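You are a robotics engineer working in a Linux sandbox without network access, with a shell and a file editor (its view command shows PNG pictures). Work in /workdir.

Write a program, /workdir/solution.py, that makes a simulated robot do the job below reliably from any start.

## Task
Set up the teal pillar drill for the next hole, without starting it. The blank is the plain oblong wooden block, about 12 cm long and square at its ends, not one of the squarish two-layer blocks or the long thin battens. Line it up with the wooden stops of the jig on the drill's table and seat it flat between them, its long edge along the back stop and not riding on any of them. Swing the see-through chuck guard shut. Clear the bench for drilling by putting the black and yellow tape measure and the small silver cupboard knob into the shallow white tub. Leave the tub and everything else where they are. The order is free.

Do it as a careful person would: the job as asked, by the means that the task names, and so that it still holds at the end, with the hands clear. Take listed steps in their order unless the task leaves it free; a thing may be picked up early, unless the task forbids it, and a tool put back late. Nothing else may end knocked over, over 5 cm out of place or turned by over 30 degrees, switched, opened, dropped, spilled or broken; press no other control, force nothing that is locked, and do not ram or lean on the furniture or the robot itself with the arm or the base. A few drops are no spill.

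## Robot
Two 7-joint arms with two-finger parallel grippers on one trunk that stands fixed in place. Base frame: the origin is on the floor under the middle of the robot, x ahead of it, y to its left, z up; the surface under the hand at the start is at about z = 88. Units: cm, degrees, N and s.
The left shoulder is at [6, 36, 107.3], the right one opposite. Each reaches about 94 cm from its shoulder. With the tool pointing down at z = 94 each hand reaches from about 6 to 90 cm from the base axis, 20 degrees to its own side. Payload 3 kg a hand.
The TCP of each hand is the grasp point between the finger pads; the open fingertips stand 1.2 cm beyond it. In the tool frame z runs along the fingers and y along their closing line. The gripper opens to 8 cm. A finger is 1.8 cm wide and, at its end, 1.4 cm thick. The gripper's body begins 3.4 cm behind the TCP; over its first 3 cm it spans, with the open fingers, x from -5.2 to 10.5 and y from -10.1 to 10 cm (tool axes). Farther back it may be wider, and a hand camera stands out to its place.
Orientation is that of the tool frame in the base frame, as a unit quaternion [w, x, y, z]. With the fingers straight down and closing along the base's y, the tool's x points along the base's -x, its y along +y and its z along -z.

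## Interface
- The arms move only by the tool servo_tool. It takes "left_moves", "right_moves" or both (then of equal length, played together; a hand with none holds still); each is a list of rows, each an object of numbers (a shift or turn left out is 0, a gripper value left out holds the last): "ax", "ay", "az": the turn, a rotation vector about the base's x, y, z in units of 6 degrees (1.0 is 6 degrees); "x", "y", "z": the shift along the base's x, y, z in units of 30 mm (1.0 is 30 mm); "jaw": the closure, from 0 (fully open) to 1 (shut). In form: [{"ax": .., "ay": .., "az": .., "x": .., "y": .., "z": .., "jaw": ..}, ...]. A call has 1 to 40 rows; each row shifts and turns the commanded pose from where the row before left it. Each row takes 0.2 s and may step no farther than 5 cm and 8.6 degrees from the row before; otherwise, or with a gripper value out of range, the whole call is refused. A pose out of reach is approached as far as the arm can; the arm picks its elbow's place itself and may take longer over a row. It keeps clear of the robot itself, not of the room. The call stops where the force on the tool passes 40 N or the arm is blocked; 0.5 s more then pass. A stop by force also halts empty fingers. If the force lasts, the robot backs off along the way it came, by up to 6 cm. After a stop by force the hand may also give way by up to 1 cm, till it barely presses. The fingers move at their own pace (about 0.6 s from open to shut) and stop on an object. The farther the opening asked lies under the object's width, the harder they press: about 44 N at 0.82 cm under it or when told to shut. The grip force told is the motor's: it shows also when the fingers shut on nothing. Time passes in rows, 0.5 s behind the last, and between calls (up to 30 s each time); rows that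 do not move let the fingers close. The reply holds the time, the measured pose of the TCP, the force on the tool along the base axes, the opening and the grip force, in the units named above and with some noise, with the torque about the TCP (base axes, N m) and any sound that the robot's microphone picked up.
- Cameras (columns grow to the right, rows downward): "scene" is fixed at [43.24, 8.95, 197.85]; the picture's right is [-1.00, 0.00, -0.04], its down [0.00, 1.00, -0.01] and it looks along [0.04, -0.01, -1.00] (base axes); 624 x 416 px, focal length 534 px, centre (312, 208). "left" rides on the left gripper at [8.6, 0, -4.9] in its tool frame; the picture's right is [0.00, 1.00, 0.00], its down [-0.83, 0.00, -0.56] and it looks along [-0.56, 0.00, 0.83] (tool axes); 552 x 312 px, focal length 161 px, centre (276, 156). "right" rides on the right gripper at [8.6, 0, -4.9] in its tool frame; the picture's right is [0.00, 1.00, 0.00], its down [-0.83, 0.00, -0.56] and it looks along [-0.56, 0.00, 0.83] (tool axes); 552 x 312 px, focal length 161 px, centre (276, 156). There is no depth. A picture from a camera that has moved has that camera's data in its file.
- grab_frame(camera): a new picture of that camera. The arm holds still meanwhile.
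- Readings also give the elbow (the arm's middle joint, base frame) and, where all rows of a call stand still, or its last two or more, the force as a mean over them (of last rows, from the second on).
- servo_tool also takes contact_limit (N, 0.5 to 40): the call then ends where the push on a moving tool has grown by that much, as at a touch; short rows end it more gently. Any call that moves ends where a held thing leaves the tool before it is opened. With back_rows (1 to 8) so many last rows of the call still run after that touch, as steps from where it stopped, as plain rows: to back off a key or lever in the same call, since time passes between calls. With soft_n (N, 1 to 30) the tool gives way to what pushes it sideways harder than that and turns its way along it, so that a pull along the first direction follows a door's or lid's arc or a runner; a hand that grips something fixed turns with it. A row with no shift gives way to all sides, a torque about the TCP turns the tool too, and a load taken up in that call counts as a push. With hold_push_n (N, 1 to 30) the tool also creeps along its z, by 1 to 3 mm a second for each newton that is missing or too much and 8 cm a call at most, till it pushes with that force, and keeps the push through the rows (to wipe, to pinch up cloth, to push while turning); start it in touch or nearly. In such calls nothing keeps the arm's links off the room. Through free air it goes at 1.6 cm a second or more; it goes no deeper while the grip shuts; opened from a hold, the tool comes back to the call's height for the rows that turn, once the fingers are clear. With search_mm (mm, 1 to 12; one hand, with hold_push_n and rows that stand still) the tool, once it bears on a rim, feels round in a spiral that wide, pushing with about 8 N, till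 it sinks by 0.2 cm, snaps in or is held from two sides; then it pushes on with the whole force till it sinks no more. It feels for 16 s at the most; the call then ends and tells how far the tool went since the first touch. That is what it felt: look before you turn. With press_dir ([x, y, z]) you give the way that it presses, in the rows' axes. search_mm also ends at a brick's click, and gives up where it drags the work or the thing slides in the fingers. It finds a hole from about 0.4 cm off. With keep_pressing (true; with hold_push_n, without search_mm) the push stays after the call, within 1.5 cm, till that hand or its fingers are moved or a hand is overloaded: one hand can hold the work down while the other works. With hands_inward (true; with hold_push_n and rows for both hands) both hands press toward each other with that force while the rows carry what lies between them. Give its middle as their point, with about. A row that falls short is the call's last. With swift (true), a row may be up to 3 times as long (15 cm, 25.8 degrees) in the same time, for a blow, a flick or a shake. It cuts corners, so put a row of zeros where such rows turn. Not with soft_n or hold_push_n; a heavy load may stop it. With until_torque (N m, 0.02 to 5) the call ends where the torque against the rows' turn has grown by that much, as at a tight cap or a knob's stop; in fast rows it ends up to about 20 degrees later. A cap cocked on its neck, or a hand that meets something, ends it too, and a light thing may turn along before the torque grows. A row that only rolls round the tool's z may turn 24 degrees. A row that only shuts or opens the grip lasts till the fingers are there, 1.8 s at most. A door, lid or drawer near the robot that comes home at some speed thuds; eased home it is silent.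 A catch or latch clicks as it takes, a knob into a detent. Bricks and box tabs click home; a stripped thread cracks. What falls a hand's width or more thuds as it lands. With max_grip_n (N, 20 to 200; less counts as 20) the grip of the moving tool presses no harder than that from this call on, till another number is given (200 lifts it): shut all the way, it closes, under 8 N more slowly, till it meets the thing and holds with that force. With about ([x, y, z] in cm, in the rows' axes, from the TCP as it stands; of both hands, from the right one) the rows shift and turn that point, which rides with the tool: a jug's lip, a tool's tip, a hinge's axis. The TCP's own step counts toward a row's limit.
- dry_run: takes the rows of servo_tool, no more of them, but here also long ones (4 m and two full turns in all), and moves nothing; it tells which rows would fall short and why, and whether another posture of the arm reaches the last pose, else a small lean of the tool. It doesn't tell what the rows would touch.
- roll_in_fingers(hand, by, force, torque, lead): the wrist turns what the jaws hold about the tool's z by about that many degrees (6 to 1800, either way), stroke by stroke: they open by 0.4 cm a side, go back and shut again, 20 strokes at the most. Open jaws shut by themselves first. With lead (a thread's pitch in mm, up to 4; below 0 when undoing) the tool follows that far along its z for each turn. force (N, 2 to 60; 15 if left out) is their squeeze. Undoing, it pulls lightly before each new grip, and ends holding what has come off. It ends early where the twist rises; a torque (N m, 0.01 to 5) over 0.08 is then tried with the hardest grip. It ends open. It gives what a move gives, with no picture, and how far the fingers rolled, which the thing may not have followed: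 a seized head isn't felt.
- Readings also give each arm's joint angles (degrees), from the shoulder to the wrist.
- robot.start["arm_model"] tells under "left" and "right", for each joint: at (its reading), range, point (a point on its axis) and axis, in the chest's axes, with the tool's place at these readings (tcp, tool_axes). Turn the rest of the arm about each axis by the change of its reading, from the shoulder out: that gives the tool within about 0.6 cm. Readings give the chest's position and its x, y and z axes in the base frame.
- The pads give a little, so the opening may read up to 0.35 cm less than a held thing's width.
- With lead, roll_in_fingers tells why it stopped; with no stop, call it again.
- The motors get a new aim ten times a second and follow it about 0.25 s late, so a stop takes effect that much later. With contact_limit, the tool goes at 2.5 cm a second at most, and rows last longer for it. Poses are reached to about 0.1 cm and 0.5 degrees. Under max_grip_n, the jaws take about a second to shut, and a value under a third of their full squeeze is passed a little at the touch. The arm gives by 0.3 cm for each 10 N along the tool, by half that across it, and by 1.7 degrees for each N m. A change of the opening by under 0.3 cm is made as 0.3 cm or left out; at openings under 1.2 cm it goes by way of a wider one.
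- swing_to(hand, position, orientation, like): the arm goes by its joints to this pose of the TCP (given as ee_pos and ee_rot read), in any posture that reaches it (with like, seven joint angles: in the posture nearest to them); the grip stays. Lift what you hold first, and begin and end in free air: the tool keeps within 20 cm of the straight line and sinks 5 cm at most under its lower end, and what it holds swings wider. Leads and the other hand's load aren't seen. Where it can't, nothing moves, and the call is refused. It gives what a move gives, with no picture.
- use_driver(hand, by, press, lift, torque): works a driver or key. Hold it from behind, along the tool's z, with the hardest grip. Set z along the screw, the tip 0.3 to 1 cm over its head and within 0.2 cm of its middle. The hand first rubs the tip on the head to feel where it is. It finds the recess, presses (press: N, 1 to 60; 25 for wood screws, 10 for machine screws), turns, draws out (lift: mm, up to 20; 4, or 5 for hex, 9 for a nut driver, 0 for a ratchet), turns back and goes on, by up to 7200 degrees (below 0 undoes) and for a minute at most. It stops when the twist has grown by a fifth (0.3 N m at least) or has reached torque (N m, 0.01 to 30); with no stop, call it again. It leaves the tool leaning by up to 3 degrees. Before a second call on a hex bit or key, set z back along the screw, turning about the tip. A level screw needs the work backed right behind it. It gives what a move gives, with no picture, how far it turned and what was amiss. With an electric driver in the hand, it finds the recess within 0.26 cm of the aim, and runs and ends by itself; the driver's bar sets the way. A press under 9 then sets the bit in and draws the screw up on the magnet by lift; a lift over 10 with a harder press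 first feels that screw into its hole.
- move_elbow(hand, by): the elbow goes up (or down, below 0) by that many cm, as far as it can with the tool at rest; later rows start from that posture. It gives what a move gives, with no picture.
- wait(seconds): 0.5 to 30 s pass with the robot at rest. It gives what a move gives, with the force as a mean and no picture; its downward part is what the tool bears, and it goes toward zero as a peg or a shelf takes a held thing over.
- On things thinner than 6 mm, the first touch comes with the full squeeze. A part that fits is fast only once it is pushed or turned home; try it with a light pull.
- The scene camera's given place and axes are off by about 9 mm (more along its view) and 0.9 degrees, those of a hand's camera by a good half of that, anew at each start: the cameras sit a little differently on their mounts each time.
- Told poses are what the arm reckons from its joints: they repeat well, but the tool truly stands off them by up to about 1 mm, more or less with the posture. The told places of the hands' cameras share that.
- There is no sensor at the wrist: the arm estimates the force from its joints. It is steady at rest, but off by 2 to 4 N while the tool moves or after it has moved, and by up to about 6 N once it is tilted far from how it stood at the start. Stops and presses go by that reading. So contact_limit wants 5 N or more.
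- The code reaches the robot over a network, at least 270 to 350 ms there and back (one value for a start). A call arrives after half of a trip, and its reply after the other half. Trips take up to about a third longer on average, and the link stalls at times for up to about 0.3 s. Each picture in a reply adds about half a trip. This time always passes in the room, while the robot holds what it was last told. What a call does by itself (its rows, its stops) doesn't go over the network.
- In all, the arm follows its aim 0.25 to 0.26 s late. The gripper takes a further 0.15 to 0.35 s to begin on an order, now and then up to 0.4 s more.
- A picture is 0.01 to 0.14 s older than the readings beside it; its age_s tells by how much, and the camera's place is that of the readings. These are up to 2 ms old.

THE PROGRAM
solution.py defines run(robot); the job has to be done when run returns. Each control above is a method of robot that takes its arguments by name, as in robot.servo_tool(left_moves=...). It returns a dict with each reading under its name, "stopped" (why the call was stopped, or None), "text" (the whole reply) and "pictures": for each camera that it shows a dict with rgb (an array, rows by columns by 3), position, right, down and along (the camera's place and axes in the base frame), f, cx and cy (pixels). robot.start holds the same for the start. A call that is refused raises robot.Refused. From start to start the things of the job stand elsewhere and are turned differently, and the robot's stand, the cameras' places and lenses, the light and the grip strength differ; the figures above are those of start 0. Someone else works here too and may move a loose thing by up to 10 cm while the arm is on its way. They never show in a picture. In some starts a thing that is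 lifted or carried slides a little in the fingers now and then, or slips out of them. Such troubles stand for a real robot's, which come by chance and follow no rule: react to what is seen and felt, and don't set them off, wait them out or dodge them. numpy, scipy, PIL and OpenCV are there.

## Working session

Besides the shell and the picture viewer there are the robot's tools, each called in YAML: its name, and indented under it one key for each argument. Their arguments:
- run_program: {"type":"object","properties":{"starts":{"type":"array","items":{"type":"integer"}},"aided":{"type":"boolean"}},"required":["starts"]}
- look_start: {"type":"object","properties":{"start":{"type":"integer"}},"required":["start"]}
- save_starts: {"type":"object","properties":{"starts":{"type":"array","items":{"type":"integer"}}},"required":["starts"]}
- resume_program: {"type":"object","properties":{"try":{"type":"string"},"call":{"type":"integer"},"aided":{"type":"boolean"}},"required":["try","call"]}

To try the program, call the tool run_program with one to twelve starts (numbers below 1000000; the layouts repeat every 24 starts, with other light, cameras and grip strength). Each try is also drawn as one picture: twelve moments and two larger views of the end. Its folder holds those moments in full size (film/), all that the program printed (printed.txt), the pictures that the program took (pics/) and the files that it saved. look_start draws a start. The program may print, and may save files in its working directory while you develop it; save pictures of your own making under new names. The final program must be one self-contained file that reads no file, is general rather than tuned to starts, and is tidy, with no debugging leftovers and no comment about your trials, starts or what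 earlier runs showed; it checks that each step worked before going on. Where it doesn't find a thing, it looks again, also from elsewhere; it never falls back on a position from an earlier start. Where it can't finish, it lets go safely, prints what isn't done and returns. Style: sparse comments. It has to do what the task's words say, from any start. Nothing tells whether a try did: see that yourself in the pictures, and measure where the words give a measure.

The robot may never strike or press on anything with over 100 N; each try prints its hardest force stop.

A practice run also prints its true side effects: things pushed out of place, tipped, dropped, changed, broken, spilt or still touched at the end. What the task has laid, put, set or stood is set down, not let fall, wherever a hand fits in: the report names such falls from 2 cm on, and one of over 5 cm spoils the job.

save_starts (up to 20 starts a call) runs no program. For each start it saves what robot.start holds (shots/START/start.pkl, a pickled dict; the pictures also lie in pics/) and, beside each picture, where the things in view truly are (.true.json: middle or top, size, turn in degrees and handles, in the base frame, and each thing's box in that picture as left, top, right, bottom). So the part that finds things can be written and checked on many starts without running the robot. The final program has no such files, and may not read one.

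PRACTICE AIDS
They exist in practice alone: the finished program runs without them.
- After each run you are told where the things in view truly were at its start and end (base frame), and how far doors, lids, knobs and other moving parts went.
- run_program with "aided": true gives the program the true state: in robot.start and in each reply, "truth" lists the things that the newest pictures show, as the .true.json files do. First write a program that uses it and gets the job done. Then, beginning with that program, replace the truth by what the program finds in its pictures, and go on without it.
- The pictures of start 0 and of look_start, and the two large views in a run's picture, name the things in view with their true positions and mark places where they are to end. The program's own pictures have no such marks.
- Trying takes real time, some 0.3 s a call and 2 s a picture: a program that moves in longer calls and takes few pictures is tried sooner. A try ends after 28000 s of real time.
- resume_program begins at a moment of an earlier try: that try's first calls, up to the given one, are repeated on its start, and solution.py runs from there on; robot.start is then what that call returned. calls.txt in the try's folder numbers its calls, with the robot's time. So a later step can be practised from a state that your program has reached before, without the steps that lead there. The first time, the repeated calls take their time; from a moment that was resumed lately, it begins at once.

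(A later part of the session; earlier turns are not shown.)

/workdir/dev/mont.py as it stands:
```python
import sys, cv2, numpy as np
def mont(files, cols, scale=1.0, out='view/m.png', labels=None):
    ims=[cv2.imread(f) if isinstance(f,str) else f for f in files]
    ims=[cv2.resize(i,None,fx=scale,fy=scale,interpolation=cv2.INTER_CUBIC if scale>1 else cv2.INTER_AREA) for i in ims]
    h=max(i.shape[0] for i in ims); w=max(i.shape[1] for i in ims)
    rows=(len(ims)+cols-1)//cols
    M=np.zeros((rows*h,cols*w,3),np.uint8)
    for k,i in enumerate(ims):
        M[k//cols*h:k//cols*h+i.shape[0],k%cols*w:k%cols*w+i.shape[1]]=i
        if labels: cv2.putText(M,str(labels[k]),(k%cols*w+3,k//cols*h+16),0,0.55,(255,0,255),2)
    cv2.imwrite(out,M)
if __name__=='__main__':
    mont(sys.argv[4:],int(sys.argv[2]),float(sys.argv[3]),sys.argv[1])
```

View /workdir/view/a.png

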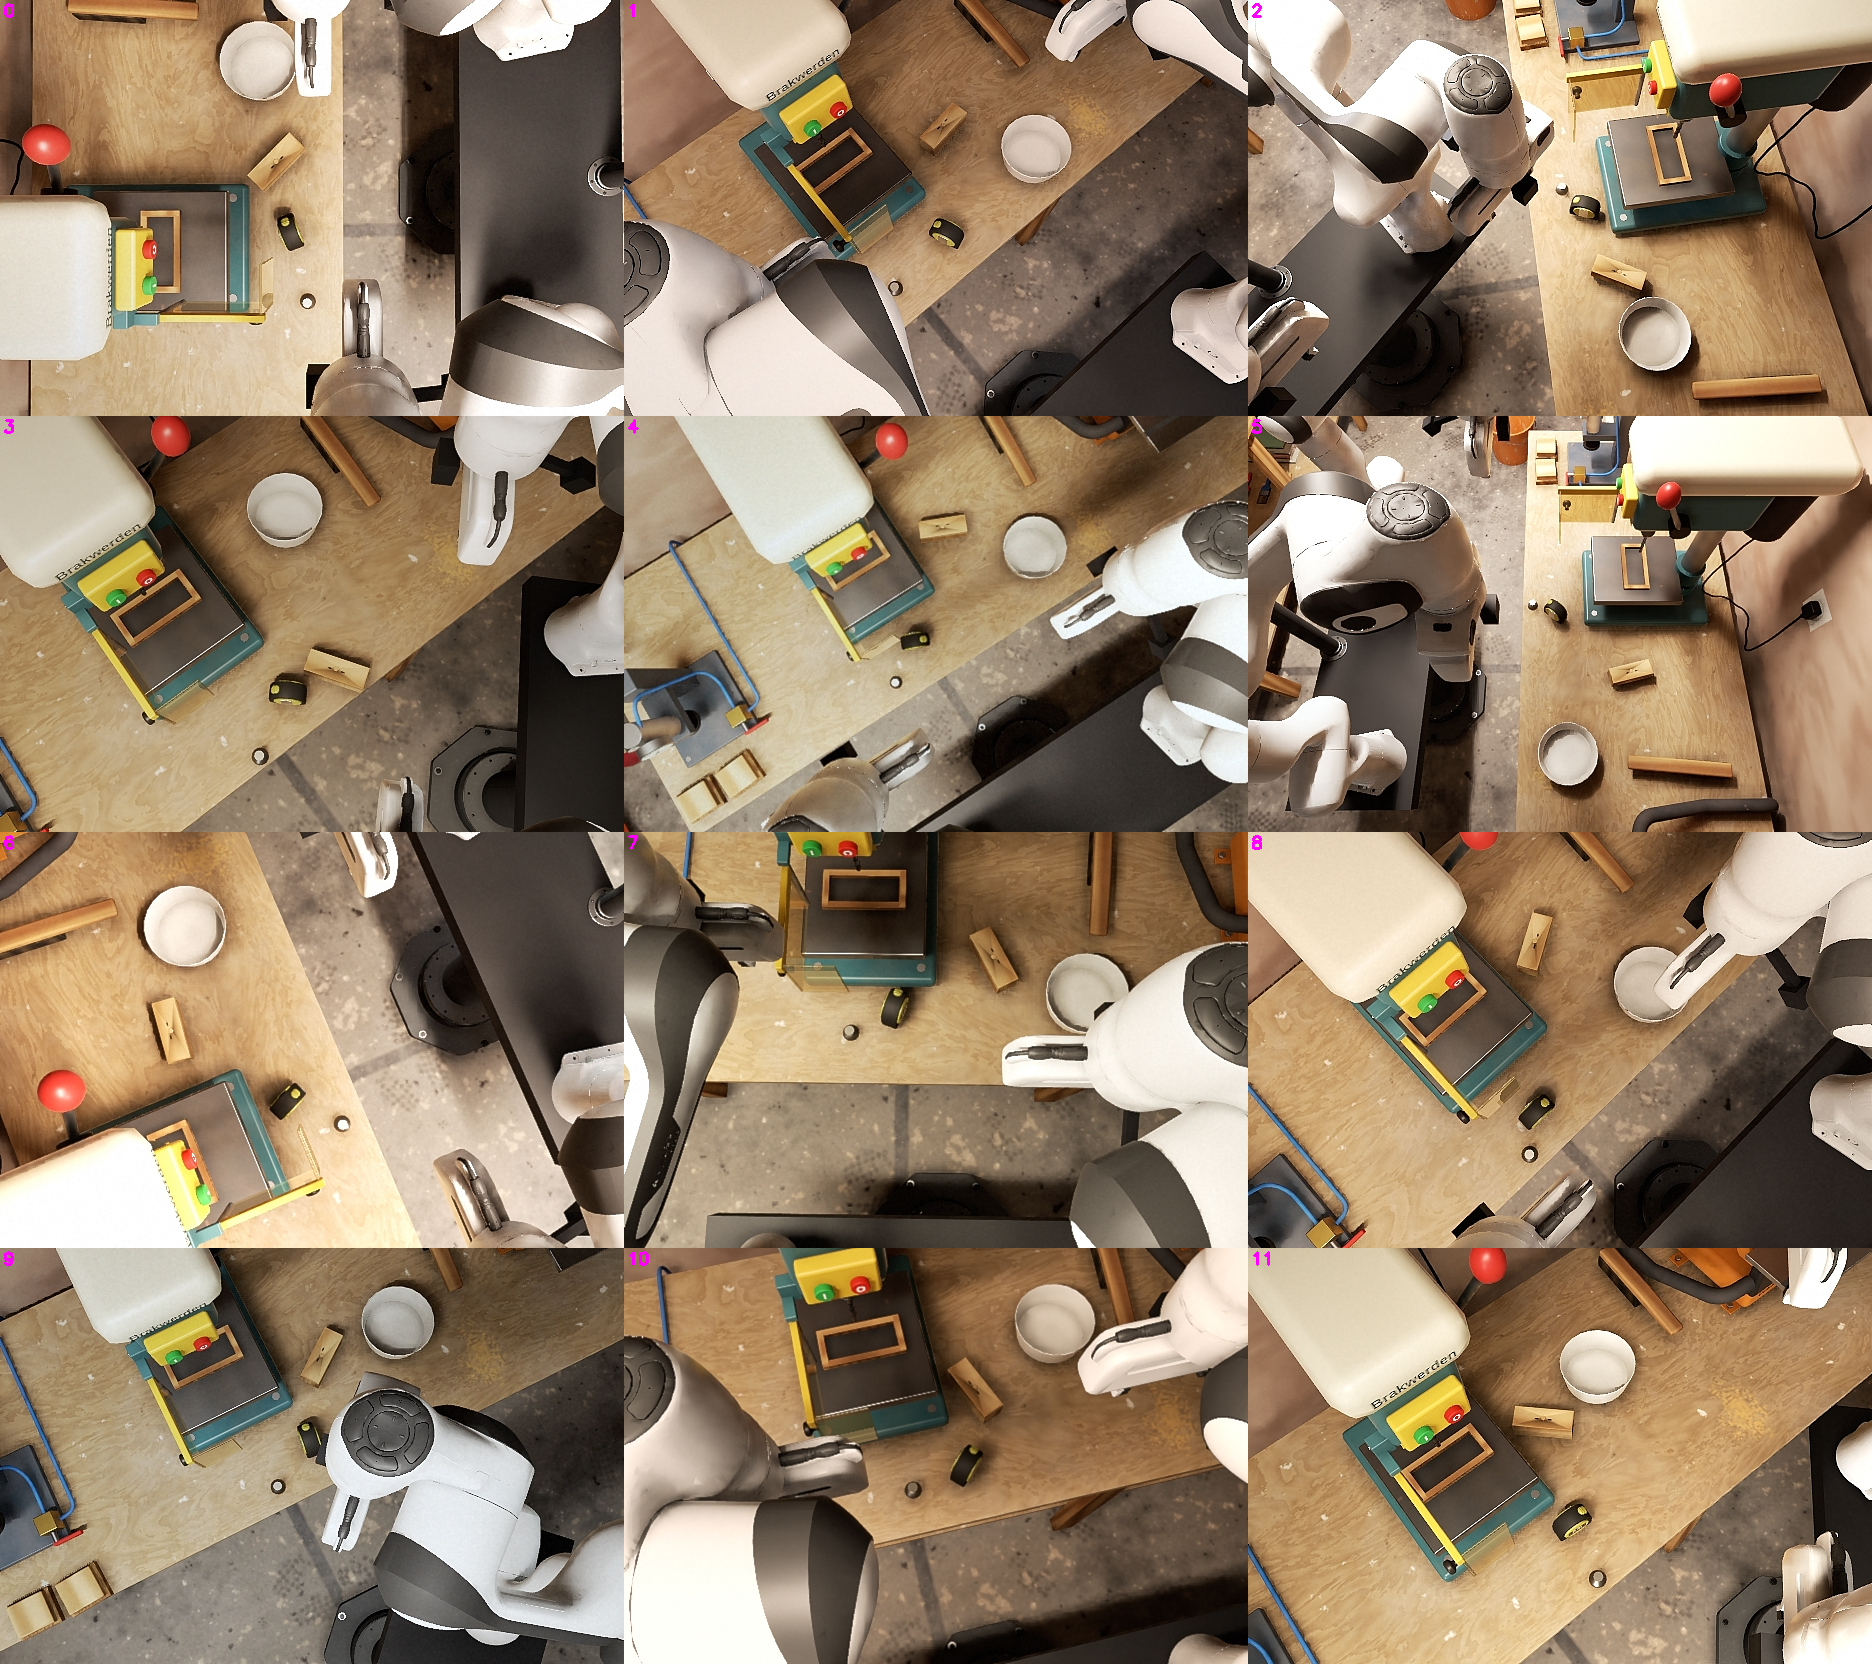

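View /workdir/view/b.png

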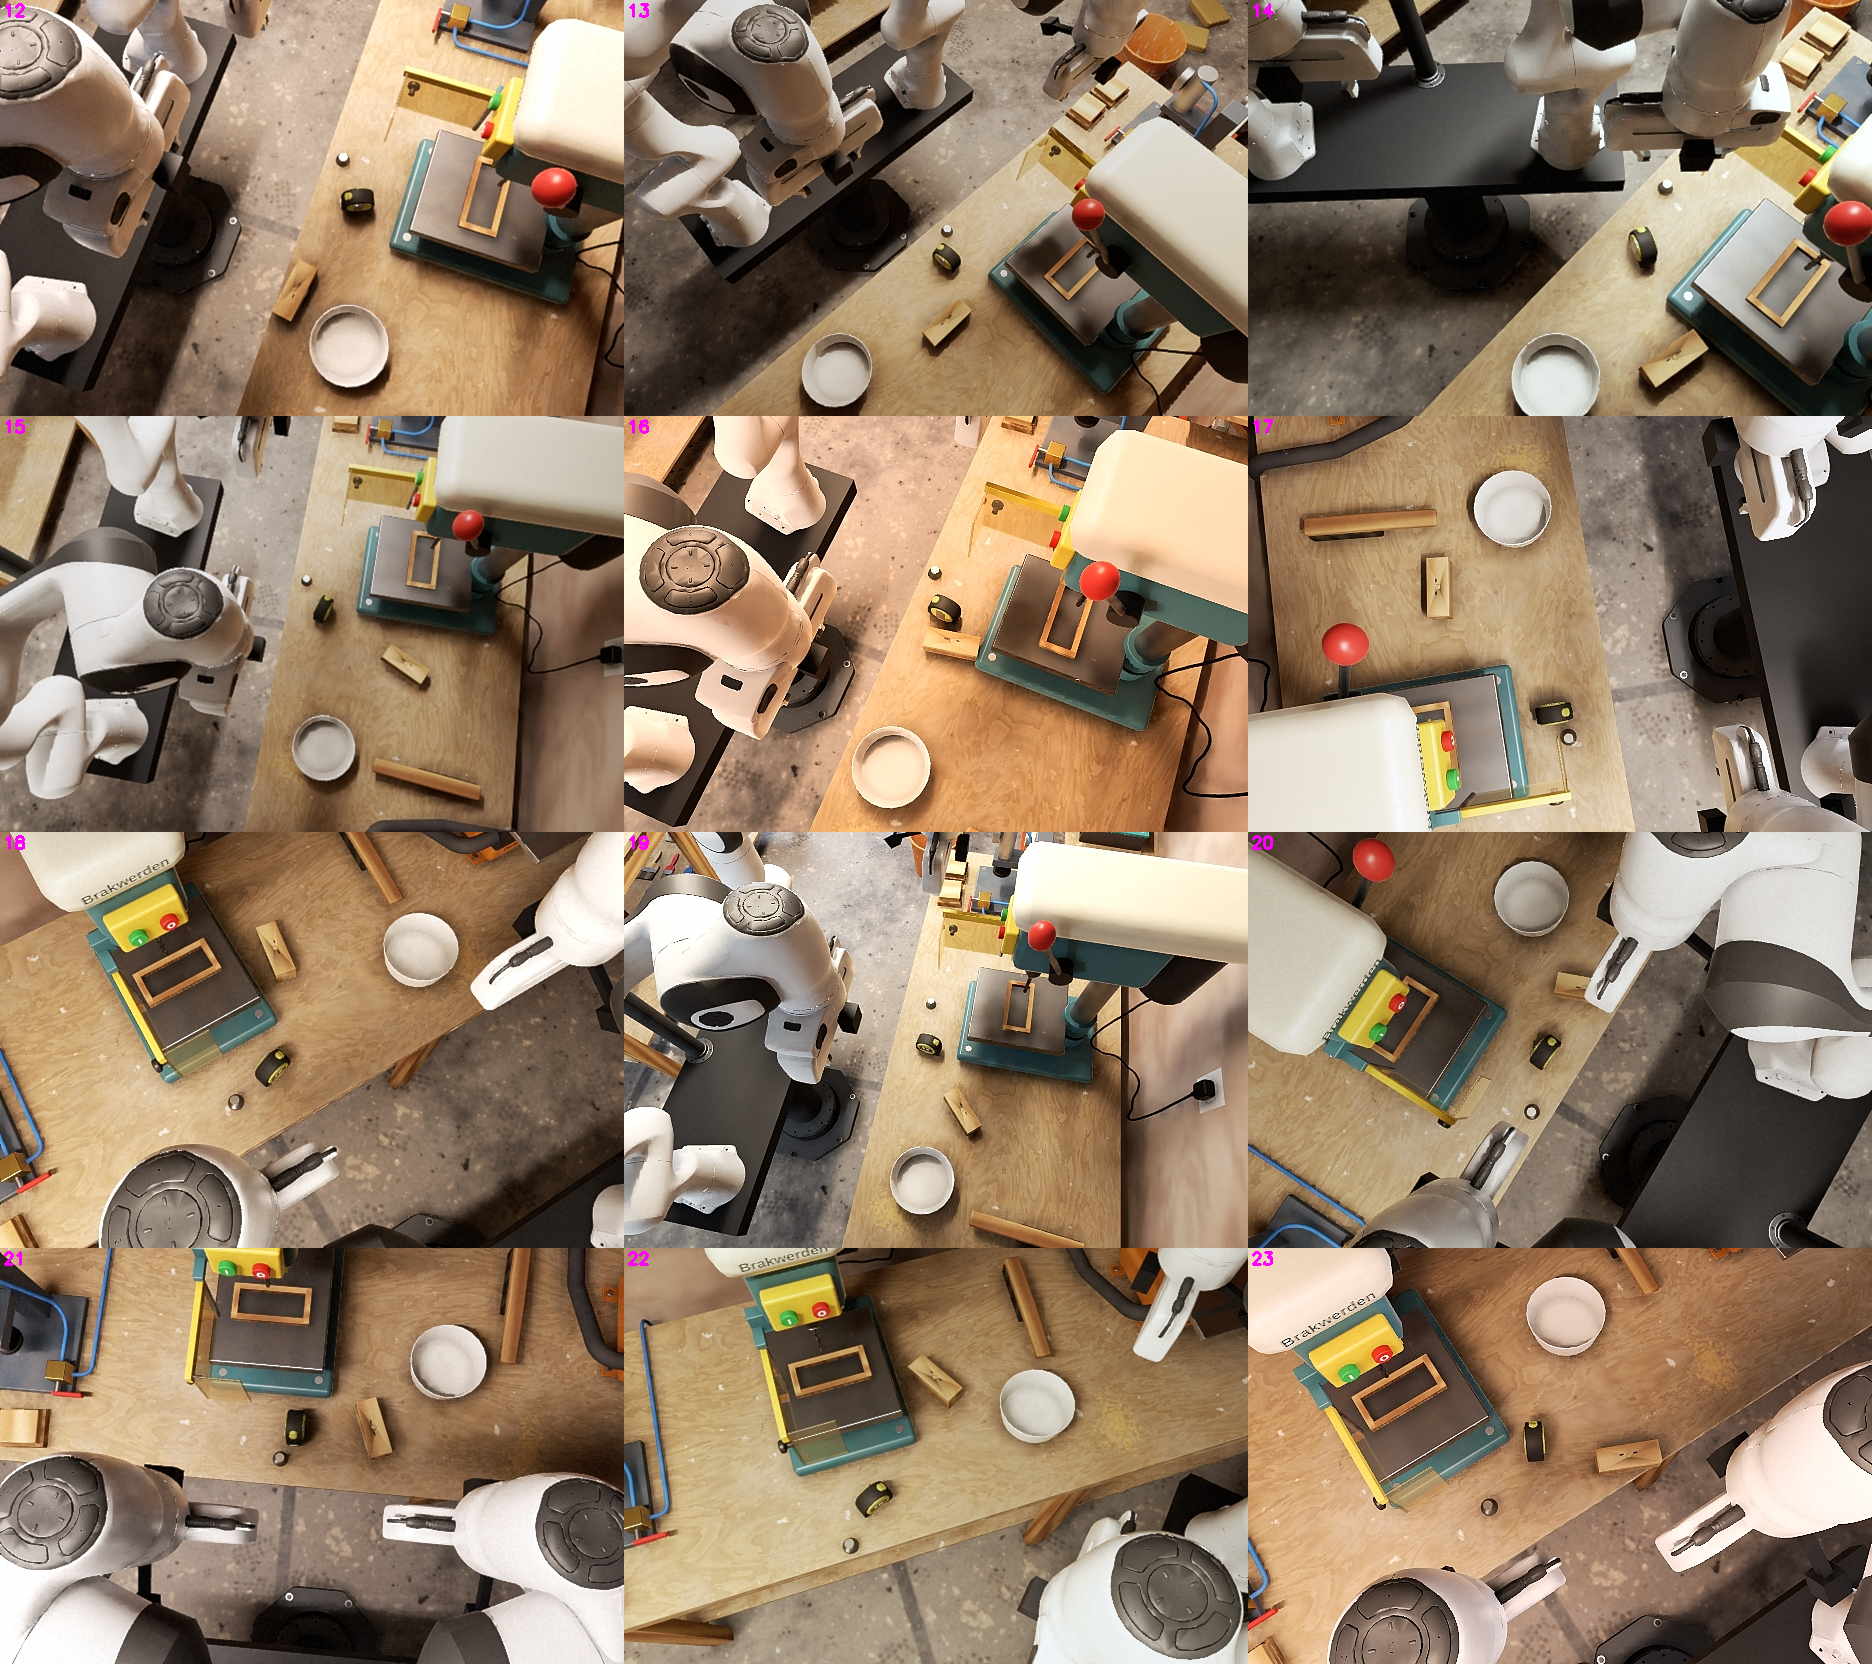

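```bash
cd /workdir; cat > dev/kin.py <<'E'
import numpy as np
from scipy.spatial.transform import Rotation as Rot

def quat_to_mat(q): return Rot.from_quat([q[1],q[2],q[3],q[0]]).as_matrix()
def mat_to_quat(R):
    x,y,z,w=Rot.from_matrix(R).as_quat(); return [float(w),float(x),float(y),float(z)]
def unit(v):
    v=np.asarray(v,float); return v/np.linalg.norm(v)
def rotz(a):
    c,s=np.cos(np.radians(a)),np.sin(np.radians(a)); return np.array([[c,-s,0],[s,c,0],[0,0,1.]])
def tool_frame(z,x):
    z=unit(z); x=unit(np.asarray(x,float)-z*np.dot(x,z)); return np.c_[x,np.cross(z,x),z]
CAM_P=np.array([8.6,0,-4.9]); CAM_R=np.array([[0,1,0],[-0.827,0,-0.5625],[-0.5625,0,0.827]]).T
def cam_pose(eye,target,down):
    a=unit(np.asarray(target,float)-eye); d=unit(np.asarray(down,float)-a*np.dot(down,a)); r=np.cross(d,a)
    R=np.c_[r,d,a]@CAM_R.T
    u,_,vt=np.linalg.svd(R); R=u@vt
    return np.asarray(eye)-R@CAM_P,R

class Arm:
    def __init__(s,start,side):
        m=start['arm_model'][side]; A=np.array(start['chest axes']).T; c=np.array(start['chest position'])
        s.q0=np.radians(m['at']); s.lim=np.radians(m['range'])
        s.pt=np.array(m['point'])@A.T+c; s.ax=np.array(m['axis'])@A.T; s.ax/=np.linalg.norm(s.ax,axis=1)[:,None]
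        s.tcp=A@m['tcp']+c; s.R0=A@np.array(m['tool_axes']).T
        s.K=np.array([[[0,-a[2],a[1]],[a[2],0,-a[0]],[-a[1],a[0],0]] for a in s.ax]); s.K2=s.K@s.K
    def fk(s,q):
        q=np.atleast_2d(q); n=len(q); R=np.tile(np.eye(3),(n,1,1)); t=np.zeros((n,3))
        P=np.zeros((n,7,3)); A=np.zeros((n,7,3)); d=q-s.q0
        for i in range(7):
            P[:,i]=R@s.pt[i]+t; A[:,i]=R@s.ax[i]
            Ri=np.eye(3)+np.sin(d[:,i])[:,None,None]*s.K[i]+(1-np.cos(d[:,i]))[:,None,None]*s.K2[i]
            R=R@Ri; t=P[:,i]-R@s.pt[i]
        return R@s.tcp+t,R@s.R0,P,A
    def ik(s,p,R,q,iters=60,margin=0.03):
        q=np.array(np.atleast_2d(q)); 
        for it in range(iters):
            pp,RR,P,A=s.fk(q)
            e=np.c_[p-pp,30*Rot.from_matrix(R@RR.transpose(0,2,1)).as_rotvec()]
            J=np.concatenate([np.cross(A,pp[:,None]-P),30*A],2).transpose(0,2,1)
            lam=0.3+0.5*np.linalg.norm(e,axis=1)
            dq=(J.transpose(0,2,1)@np.linalg.solve(J@J.transpose(0,2,1)+(lam**2)[:,None,None]*np.eye(6),e[...,None]))[...,0]
            dq/=np.maximum(1,np.abs(dq).max(1)/0.4)[:,None]
            q=np.clip(q+dq,s.lim[:,0]+margin,s.lim[:,1]-margin)
        return q,np.linalg.norm(e,axis=1)
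E
cat > dev/explore1.py <<'E'
def run(robot):
    import pickle
    last=robot.start
    def go(side,p,R,jaw=None):
        nonlocal last
        p0=np.array(last[side+'_ee_pos']); R0=quat_to_mat(last[side+'_ee_rot'])
        d=np.array(p)-p0; w=np.degrees(Rot.from_matrix(R@R0.T).as_rotvec())
        n=int(max(2,np.ceil(np.linalg.norm(d)/3.5),np.ceil(np.linalg.norm(w)/7)))
        row=dict(zip(('x','y','z','ax','ay','az'),map(float,np.r_[d/3/n,w/6/n])))
        if jaw is not None: row['jaw']=jaw
        last=robot.servo_tool(**{side+'_moves':[row]*n})
        print(side,np.round(p,1),'->',last[side+'_ee_pos'],round(np.degrees(Rot.from_matrix(R@quat_to_mat(last[side+'_ee_rot']).T).magnitude()),2),last['stopped'],list(last.get('pictures',{})),last['t'],last[side+'_joint angles'])
    def shot(c):
        r=robot.grab_frame(camera=c); print('  shot',c,list(r['pictures']),r.get('t')); return r
    up=[0,0,1]
    go('right',*cam_pose([35,-14,130],[76,10,112],up))
    print(last['text']); print(list(last))
    r=shot('right'); print(r['text']); print(list(r))
    print(robot.dry_run(right_moves=[{'x':20}]))
    go('right',*cam_pose([45,-14,115],[76,15,112],up)); shot('right')
    go('right',*cam_pose([60,-14,112],[78,15,112],up)); shot('right')
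    go('right',*cam_pose([74,-14,112],[78,15,112],up)); shot('right'); shot('scene')
    go('right',*cam_pose([68,-6,114],[76,15,102],up)); shot('right')
    go('right',*cam_pose([66,-25,125],[80,15,125],up)); shot('right')
    go('left',*cam_pose([32,30,128],[76,15,115],up)); shot('left')
    go('left',*cam_pose([40,38,118],[76,15,115],up)); shot('left')
    go('left',*cam_pose([60,44,114],[74,15,114],up)); shot('left')
    go('left',*cam_pose([76,44,112],[76,15,112],up)); shot('left'); shot('scene')
    go('left',*cam_pose([72,52,125],[80,15,125],up)); shot('left')
E
cat dev/kin.py dev/explore1.py > solution.py
python3 - <<'E'
import sys,pickle; sys.path.insert(0,'dev')
from kin import *
d=pickle.load(open('shots/0/start.pkl','rb'))
up=[0,0,1]
for side,views in (('right',[([35,-14,130],[76,10,112]),([45,-14,115],[76,15,112]),([60,-14,112],[78,15,112]),([74,-14,112],[78,15,112]),([68,-6,114],[76,15,102]),([66,-25,125],[80,15,125])]),('left',[([32,30,128],[76,15,115]),([40,38,118],[76,15,115]),([60,44,114],[74,15,114]),([76,44,112],[76,15,112]),([72,52,125],[80,15,125])])):
    a=Arm(d,side); q=a.q0
    for e,t in views:
        p,R=cam_pose(np.array(e,float),t,up); q,err=a.ik(p,R,q); print(side,p.round(1),R[:,2].round(2),err.round(2),np.degrees(q).round(0), a.fk(q)[2][0,[3,4]].round(0).tolist())
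E
```

```text
right [ 43.5  -9.  130.9] [ 0.5   0.29 -0.82] [0.] [[ 23. -37.  11. 130.   6.  51.   0.]] [[-6.0, -39.0, 138.0], [27.0, -19.0, 143.0]]
right [ 51.7  -7.7 118.7] [ 0.57  0.54 -0.62] [0.] [[ 48. -23. -13. 145.  24.   7. -33.]] [[4.0, -41.0, 140.0], [33.0, -18.0, 126.0]]
right [ 64.7  -6.4 116.4] [ 0.44  0.7  -0.56] [0.] [[ 77.   1. -52. 118.  71.  30. -88.]] [[14.0, -32.0, 139.0], [48.0, -16.0, 128.0]]
right [ 75.2  -5.2 116.4] [ 0.11  0.82 -0.56] [0.] [[ 51.  35. -52.  81.  85.  78. -97.]] [[25.0, -23.0, 130.0], [64.0, -20.0, 129.0]]
right [ 71.5   3.2 113.7] [ 0.17  0.43 -0.89] [0.] [[ 68.  41. -61.  75.  61.  70. -66.]] [[22.0, -17.0, 128.0], [59.0, -6.0, 130.0]]
right [ 68.9 -16.6 129.4] [ 0.27  0.78 -0.56] [0.] [[ 71.   8. -69.  96.  64.  69. -86.]] [[16.0, -32.0, 138.0], [55.0, -30.0, 140.0]]
left [ 41.2  26.9 129.8] [ 0.61 -0.21 -0.76] [0.] [[ 17. -57.  -2. 147.   1.  50.  -4.]] [[-15.0, 43.0, 131.0], [22.0, 33.0, 140.0]]
left [ 47.7  33.1 121.7] [ 0.66 -0.42 -0.62] [0.] [[ 30. -53. -28. 157.   3.  25. -32.]] [[-10.0, 50.0, 132.0], [28.0, 40.0, 129.0]]
left [ 63.9  36.  118.4] [ 0.36 -0.74 -0.56] [0.] [[ 79. -43. -76. 122.  12.  44. -74.]] [[10.0, 57.0, 132.0], [48.0, 49.0, 128.0]]
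left [ 76.   35.1 116.4] [-0.   -0.83 -0.56] [0.] [[ 125.  -54. -107.   72.    4.   80.  -86.]] [[28.0, 54.0, 124.0], [67.0, 53.0, 127.0]]
left [ 73.9  43.3 129.4] [ 0.17 -0.81 -0.56] [0.] [[ 118.  -47. -103.   63.    8.   85.  -76.]] [[25.0, 54.0, 128.0], [62.0, 59.0, 139.0]]
```

run_program:
  starts: [0]
  aided: true

```text
start 0: the program ran to its end; ended at 32 s after 25 calls; force stops 0; side effects: none; picture: runs/003_start0/film.png
truly, at the start (base frame, cm): fixing block middle [56.3, -2.2, 90.2], turned 45.0 degrees; drill jig top [76.0, 15.0, 102.0], turned -90.0 degrees; chuck guard middle [60.0, 21.6, 120.4], turned to 90.0 degrees (shut 0.0, open 100.0); tape measure middle [53.6, 11.9, 91.3], turned -70.0 degrees; shallow white tub middle [59.6, -22.1, 90.8], turned -9.0 degrees; cupboard knob middle [50.3, 26.1, 89.3], turned 32.0 degrees; drill start button middle [66.9, 17.2, 133.2], slid to -0.0 (shut 0.0, open 0.4); drill stop button middle [66.9, 12.8, 133.2], slid to -0.0 (shut 0.0, open 0.4); drill feed lever middle [76.2, 4.7, 138.2], turned to -0.0 degrees (shut 0.0, open 95.0); drill quill middle [76.0, 15.0, 128.3], slid to -0.0 (shut 0.0, open 6.5); drill chuck middle [76.0, 15.0, 120.4], turned to 0.0 degrees (shut 0.0, open 360.0); drill speed dial middle [82.0, 22.7, 133.5], turned to 0.0 degrees (shut 0.0, open 90.0)
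truly, at the end (base frame, cm): fixing block middle [56.3, -2.2, 90.2], turned 45.0 degrees; drill jig top [76.0, 15.0, 102.0], turned -90.0 degrees; chuck guard middle [60.0, 21.6, 120.4], turned to 90.0 degrees (shut 0.0, open 100.0); tape measure middle [53.6, 11.9, 91.3], turned -70.0 degrees; shallow white tub middle [59.6, -22.1, 90.8], turned -9.0 degrees; cupboard knob middle [50.3, 26.1, 89.3], turned 32.0 degrees; drill speed dial middle [82.0, 22.7, 133.5], turned to 0.0 degrees (shut 0.0, open 90.0); drill feed lever middle [76.2, 4.7, 138.2], turned to -0.0 degrees (shut 0.0, open 95.0); drill start button middle [66.9, 17.2, 133.2], slid to -0.0 (shut 0.0, open 0.4); drill quill middle [76.0, 15.0, 128.3], slid to -0.0 (shut 0.0, open 6.5); drill stop button middle [66.9, 12.8, 133.2], slid to -0.0 (shut 0.0, open 0.4); drill chuck middle [76.0, 15.0, 120.4], turned to 0.0 degrees (shut 0.0, open 360.0); clamp ram middle [66.0, 67.0, 101.1], slid to -0.0 (shut 0.0, open 7.0); air clamp valve middle [57.8, 57.2, 92.0], turned to -0.0 degrees (shut 0.0, open 90.0)
truly, parts that move: chuck guard turns from 0 (shut) to 100 (open) degrees: 90 at the start, 90 to 90 on the way, 90 at the end; drill start button slides from 0 (shut) to 4 (open) mm: -0 at the start, -0 to -0 on the way, -0 at the end; drill stop button slides from 0 (shut) to 4 (open) mm: -0 at the start, -0 to -0 on the way, -0 at the end; drill feed lever turns from 0 (shut) to 95 (open) degrees: -0 at the start, -0 to -0 on the way, -0 at the end; drill quill slides from 0 (shut) to 65 (open) mm: -0 at the start, -0 to -0 on the way, -0 at the end; drill chuck turns from 0 (shut) to 360 (open) degrees: 0 at the start, 0 to 0 on the way, 0 at the end; drill speed dial turns from 0 (shut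) to 90 (open) degrees: 0 at the start, 0 to 0 on the way, 0 at the end; air clamp valve turns from 0 (shut) to 90 (open) degrees: -0 at the start, -0 to -0 on the way, -0 at the end
7]}, {'name': 'drill start button', 'centre': [66.9, 17.2, 133.2], 'moves': 'slides', 'axis': [1.0, 0.0, 0.0], 'now': -0.0, 'shut_open': [0.0, 0.4]}, {'name': 'drill stop button', 'centre': [66.9, 12.8, 133.2], 'moves': 'slides', 'axis': [1.0, 0.0, 0.0], 'now': -0.0, 'shut_open': [0.0, 0.4]}, {'name': 'drill feed lever', 'centre': [76.2, 4.7, 138.2], 'handles': [[72.0, 1.7, 147.0]], 'moves': 'turns', 'axis': [0.0, -1.0, 0.0], 'pivot': [79.0, 8.7, 132.0], 'now': -0.0, 'shut_open': [0.0, 95.0]}, {'name': 'drill quill', 'centre': [76.0, 15.0, 128.3], 'moves': 'slides', 'axis': [0.0, 0.0, -1.0], 'now': -0.0, 'shut_open': [0.0, 6.5]}, {'name': 'drill chuck', 'centre': [76.0, 15.0, 120.4], 'moves': 'turns', 'axis': [0.0, 0.0, -1.0], 'pivot': [76.0, 15.0, 118.0], 'now': 0.0, 'shut_open': [0.0, 360.0]}, {'name': 'drill speed dial', 'centre': [82.0, 22.7, 133.5], 'handles': [[82.0, 23.0, 133.5]], 'moves': 'turns', 'axis': [0.0, -1.0, 0.0], 'pivot': [82.0, 21.2, 133.5], 'now': 0.0, 'shut_open': [0.0, 90.0]}], 'pictures': {}}
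right [ 51.7  -7.7 118.7] -> [51.66, -7.7, 118.71] 0.21 None [] 5.0 [47.3, -22.9, -12.4, 145.2, 25.8, 6.4, -34.1]
  shot right ['right'] None
right [ 64.7  -6.4 116.4] -> [64.75, -6.49, 116.44] 0.12 None [] 7.3 [85.2, 1.7, -61.1, 117.4, 71.4, 30.3, -88.2]
  shot right ['right'] None
right [ 75.2  -5.2 116.4] -> [75.25, -5.22, 116.27] 0.07 None [] 9.7 [51.4, 35.5, -52.9, 81.0, 85.4, 78.4, -97.6]
  shot right ['right'] None
  shot scene ['scene'] None
right [ 71.5   3.2 113.7] -> [71.48, 3.17, 113.8] 0.42 None [] 12.8 [68.9, 42.3, -63.4, 75.8, 62.7, 70.9, -66.4]
  shot right ['right'] None
right [ 68.9 -16.6 129.4] -> [68.86, -16.42, 129.24] 0.53 None [] 16.6 [75.5, 10.8, -75.9, 95.7, 67.2, 71.1, -87.4]
  shot right ['right'] None
left [ 41.2  26.9 129.8] -> [41.19, 26.86, 129.77] 0.21 None [] 19.5 [17.0, -57.1, -2.5, 146.6, 0.6, 50.5, -4.1]
  shot left ['left'] None
left [ 47.7  33.1 121.7] -> [47.68, 33.13, 121.68] 0.5 None [] 21.7 [29.9, -53.7, -28.4, 157.5, 2.8, 24.9, -32.8]
  shot left ['left'] None
left [ 63.9  36.  118.4] -> [63.9, 35.98, 118.39] 0.33 None [] 24.2 [80.3, -46.0, -76.6, 121.6, 7.6, 44.0, -71.2]
  shot left ['left'] None
left [ 76.   35.1 116.4] -> [76.05, 35.21, 116.48] 0.61 None [] 27.2 [124.1, -58.3, -101.6, 71.5, -1.6, 79.6, -82.2]
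  shot left ['left'] None
  shot scene ['scene'] None
left [ 73.9  43.3 129.4] -> [73.9, 43.14, 129.33] 0.38 None [] 31.1 [117.7, -50.5, -97.8, 63.4, 2.1, 84.8, -72.9]
  shot left ['left'] None
```

```bash
cd /workdir; ls runs/003_start0 runs/003_start0/pics runs/003_start0/film; cat runs/003_start0/calls.txt | cut -c1-200; cut -c1-600 runs/003_start0/printed.txt | head -60; cd runs/003_start0/pics; python3 /workdir/dev/mont.py /workdir/view/a.png 2 1.7 $(ls *right.png | tail -6);  python3 /workdir/dev/mont.py /workdir/view/b.png 2 1.7 $(ls *left.png | tail -5)
```

```text
runs/003_start0:
calls.txt
film
film.png
pics
printed.txt
solution.py

runs/003_start0/film:
00_0s.png
01_5s.png
02_5s.png
03_10s.png
04_11s.png
05_17s.png
06_17s.png
07_22s.png
08_27s.png
09_28s.png
10_28s.png
11_32s.png

runs/003_start0/pics:
000_left.json
000_left.png
000_right.json
000_right.png
000_scene.json
000_scene.png
002_right.json
002_right.png
006_right.json
006_right.png
008_right.json
008_right.png
010_right.json
010_right.png
012_scene.json
012_scene.png
014_right.json
014_right.png
017_right.json
017_right.png
019_left.json
019_left.png
022_left.json
022_left.png
024_left.json
024_left.png
027_left.json
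027_left.png
028_scene.json
028_scene.png
030_left.json
030_left.png
1 2.1 s servo_tool
2 2.5 s grab_frame
3 3.0 s dry_run
4 5.0 s servo_tool
5 5.4 s grab_frame
6 7.3 s servo_tool
7 7.7 s grab_frame
8 9.7 s servo_tool
9 10.1 s grab_frame
10 10.7 s grab_frame
11 12.8 s servo_tool
12 13.2 s grab_frame
13 16.6 s servo_tool
14 17.1 s grab_frame
15 19.5 s servo_tool
16 19.9 s grab_frame
17 21.7 s servo_tool
18 22.1 s grab_frame
19 24.2 s servo_tool
20 24.6 s grab_frame
21 27.2 s servo_tool
22 27.6 s grab_frame
23 28.2 s grab_frame
24 31.1 s servo_tool
25 31.5 s grab_frame
right [ 43.5  -9.  130.9] -> [43.55, -9.03, 130.88] 0.25 None [] 2.1 [22.7, -36.5, 10.5, 130.4, 6.0, 50.8, 0.6]
t: 2.1
left_ee_pos: [41.59, 25.06, 139.85]
left_ee_rot: [0.0, 0.0, 1.0, 0.0]
left_ft_force: [1.2, 0.3, 1.1]
left_moment: [-0.04, 0.06, 0.0]
left_grip_width: 8.0
left_grip_force: 0.0
left_joint angles: [11.5, -23.2, 3.7, 93.0, 1.5, 110.2, 15.4]
left_elbow: [1.09, 36.49, 139.61]
right_ee_pos: [43.55, -9.03, 130.88]
right_ee_rot: [0.289, -0.248, 0.921, 0.079]
right_ft_force: [-0.4, -1.0, 0.0]
right_moment: [0.17, -0.19, 0.18]
right_grip_width: 8.0
right_grip_force: 0.1
right_joint angles: [22.7, -36.5, 10.5, 130.4, 6.0, 50.8, 0.6]
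right_elbow: [-5.91, -39.29, 137.49]
right joints allow a turn about the tool's z of: [150.0, -250.0]
chest position: [-0.01, -0.0, 107.29]
chest axes: [[1.0, 0.0, 0.0], [0.0, 1.0, 0.0], [0.0, 0.0, 1.0]]
['stopped', 'text', 't', 'left_ee_pos', 'left_ee_rot', 'left_ft_force', 'left_moment', 'left_grip_width', 'left_grip_force', 'left_joint angles', 'left_elbow', 'right_ee_pos', 'right_ee_rot', 'right_ft_force', 'right_moment', 'right_grip_width', 'right_grip_force', 'right_joint angles', 'right_elbow', "right joints allow a turn about the tool's z of", 'chest position', 'chest axes', 'truth', 'pictures']
  shot right ['right'] None
taken
['stopped', 'text', 'taken', 'truth', 'pictures']
{'stopped': None, 'text': 'right hand would fall short: row 1 (row 1: the arm is stretched; short by 20.7 cm and 0.0 degrees; no clear posture reaches the last pose from here)', 'right hand would fall short': 'row 1 (row 1: the arm is stretched; short by 20.7 cm and 0.0 degrees; no clear posture reaches the last pose from here)', 'truth': [{'name': 'fixing block', 'centre': [56.3, -2.2, 90.2], 'size': [12.0, 4.4, 4.4], 'yaw': 45.0, 'tilt': 0, 'foot_top_z': [88.0, 92.4]}, {'name': 'drill jig', 'top': [76.0, 15.0, 102.0], 'size': [12.4, 4.8], 'yaw': -90.0}, {'name': 'chuck guard', 'centre': [60.
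right [ 51.7  -7.7 118.7] -> [51.66, -7.7, 118.71] 0.21 None [] 5.0 [47.3, -22.9, -12.4, 145.2, 25.8, 6.4, -34.1]
  shot right ['right'] None
right [ 64.7  -6.4 116.4] -> [64.75, -6.49, 116.44] 0.12 None [] 7.3 [85.2, 1.7, -61.1, 117.4, 71.4, 30.3, -88.2]
  shot right ['right'] None
right [ 75.2  -5.2 116.4] -> [75.25, -5.22, 116.27] 0.07 None [] 9.7 [51.4, 35.5, -52.9, 81.0, 85.4, 78.4, -97.6]
  shot right ['right'] None
  shot scene ['scene'] None
right [ 71.5   3.2 113.7] -> [71.48, 3.17, 113.8] 0.42 None [] 12.8 [68.9, 42.3, -63.4, 75.8, 62.7, 70.9, -66.4]
  shot right ['right'] None
right [ 68.9 -16.6 129.4] -> [68.86, -16.42, 129.24] 0.53 None [] 16.6 [75.5, 10.8, -75.9, 95.7, 67.2, 71.1, -87.4]
  shot right ['right'] None
left [ 41.2  26.9 129.8] -> [41.19, 26.86, 129.77] 0.21 None [] 19.5 [17.0, -57.1, -2.5, 146.6, 0.6, 50.5, -4.1]
  shot left ['left'] None
left [ 47.7  33.1 121.7] -> [47.68, 33.13, 121.68] 0.5 None [] 21.7 [29.9, -53.7, -28.4, 157.5, 2.8, 24.9, -32.8]
  shot left ['left'] None
left [ 63.9  36.  118.4] -> [63.9, 35.98, 118.39] 0.33 None [] 24.2 [80.3, -46.0, -76.6, 121.6, 7.6, 44.0, -71.2]
  shot left ['left'] None
left [ 76.   35.1 116.4] -> [76.05, 35.21, 116.48] 0.61 None [] 27.2 [124.1, -58.3, -101.6, 71.5, -1.6, 79.6, -82.2]
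  shot left ['left'] None
  shot scene ['scene'] None
left [ 73.9  43.3 129.4] -> [73.9, 43.14, 129.33] 0.38 None [] 31.1 [117.7, -50.5, -97.8, 63.4, 2.1, 84.8, -72.9]
  shot left ['left'] None
```

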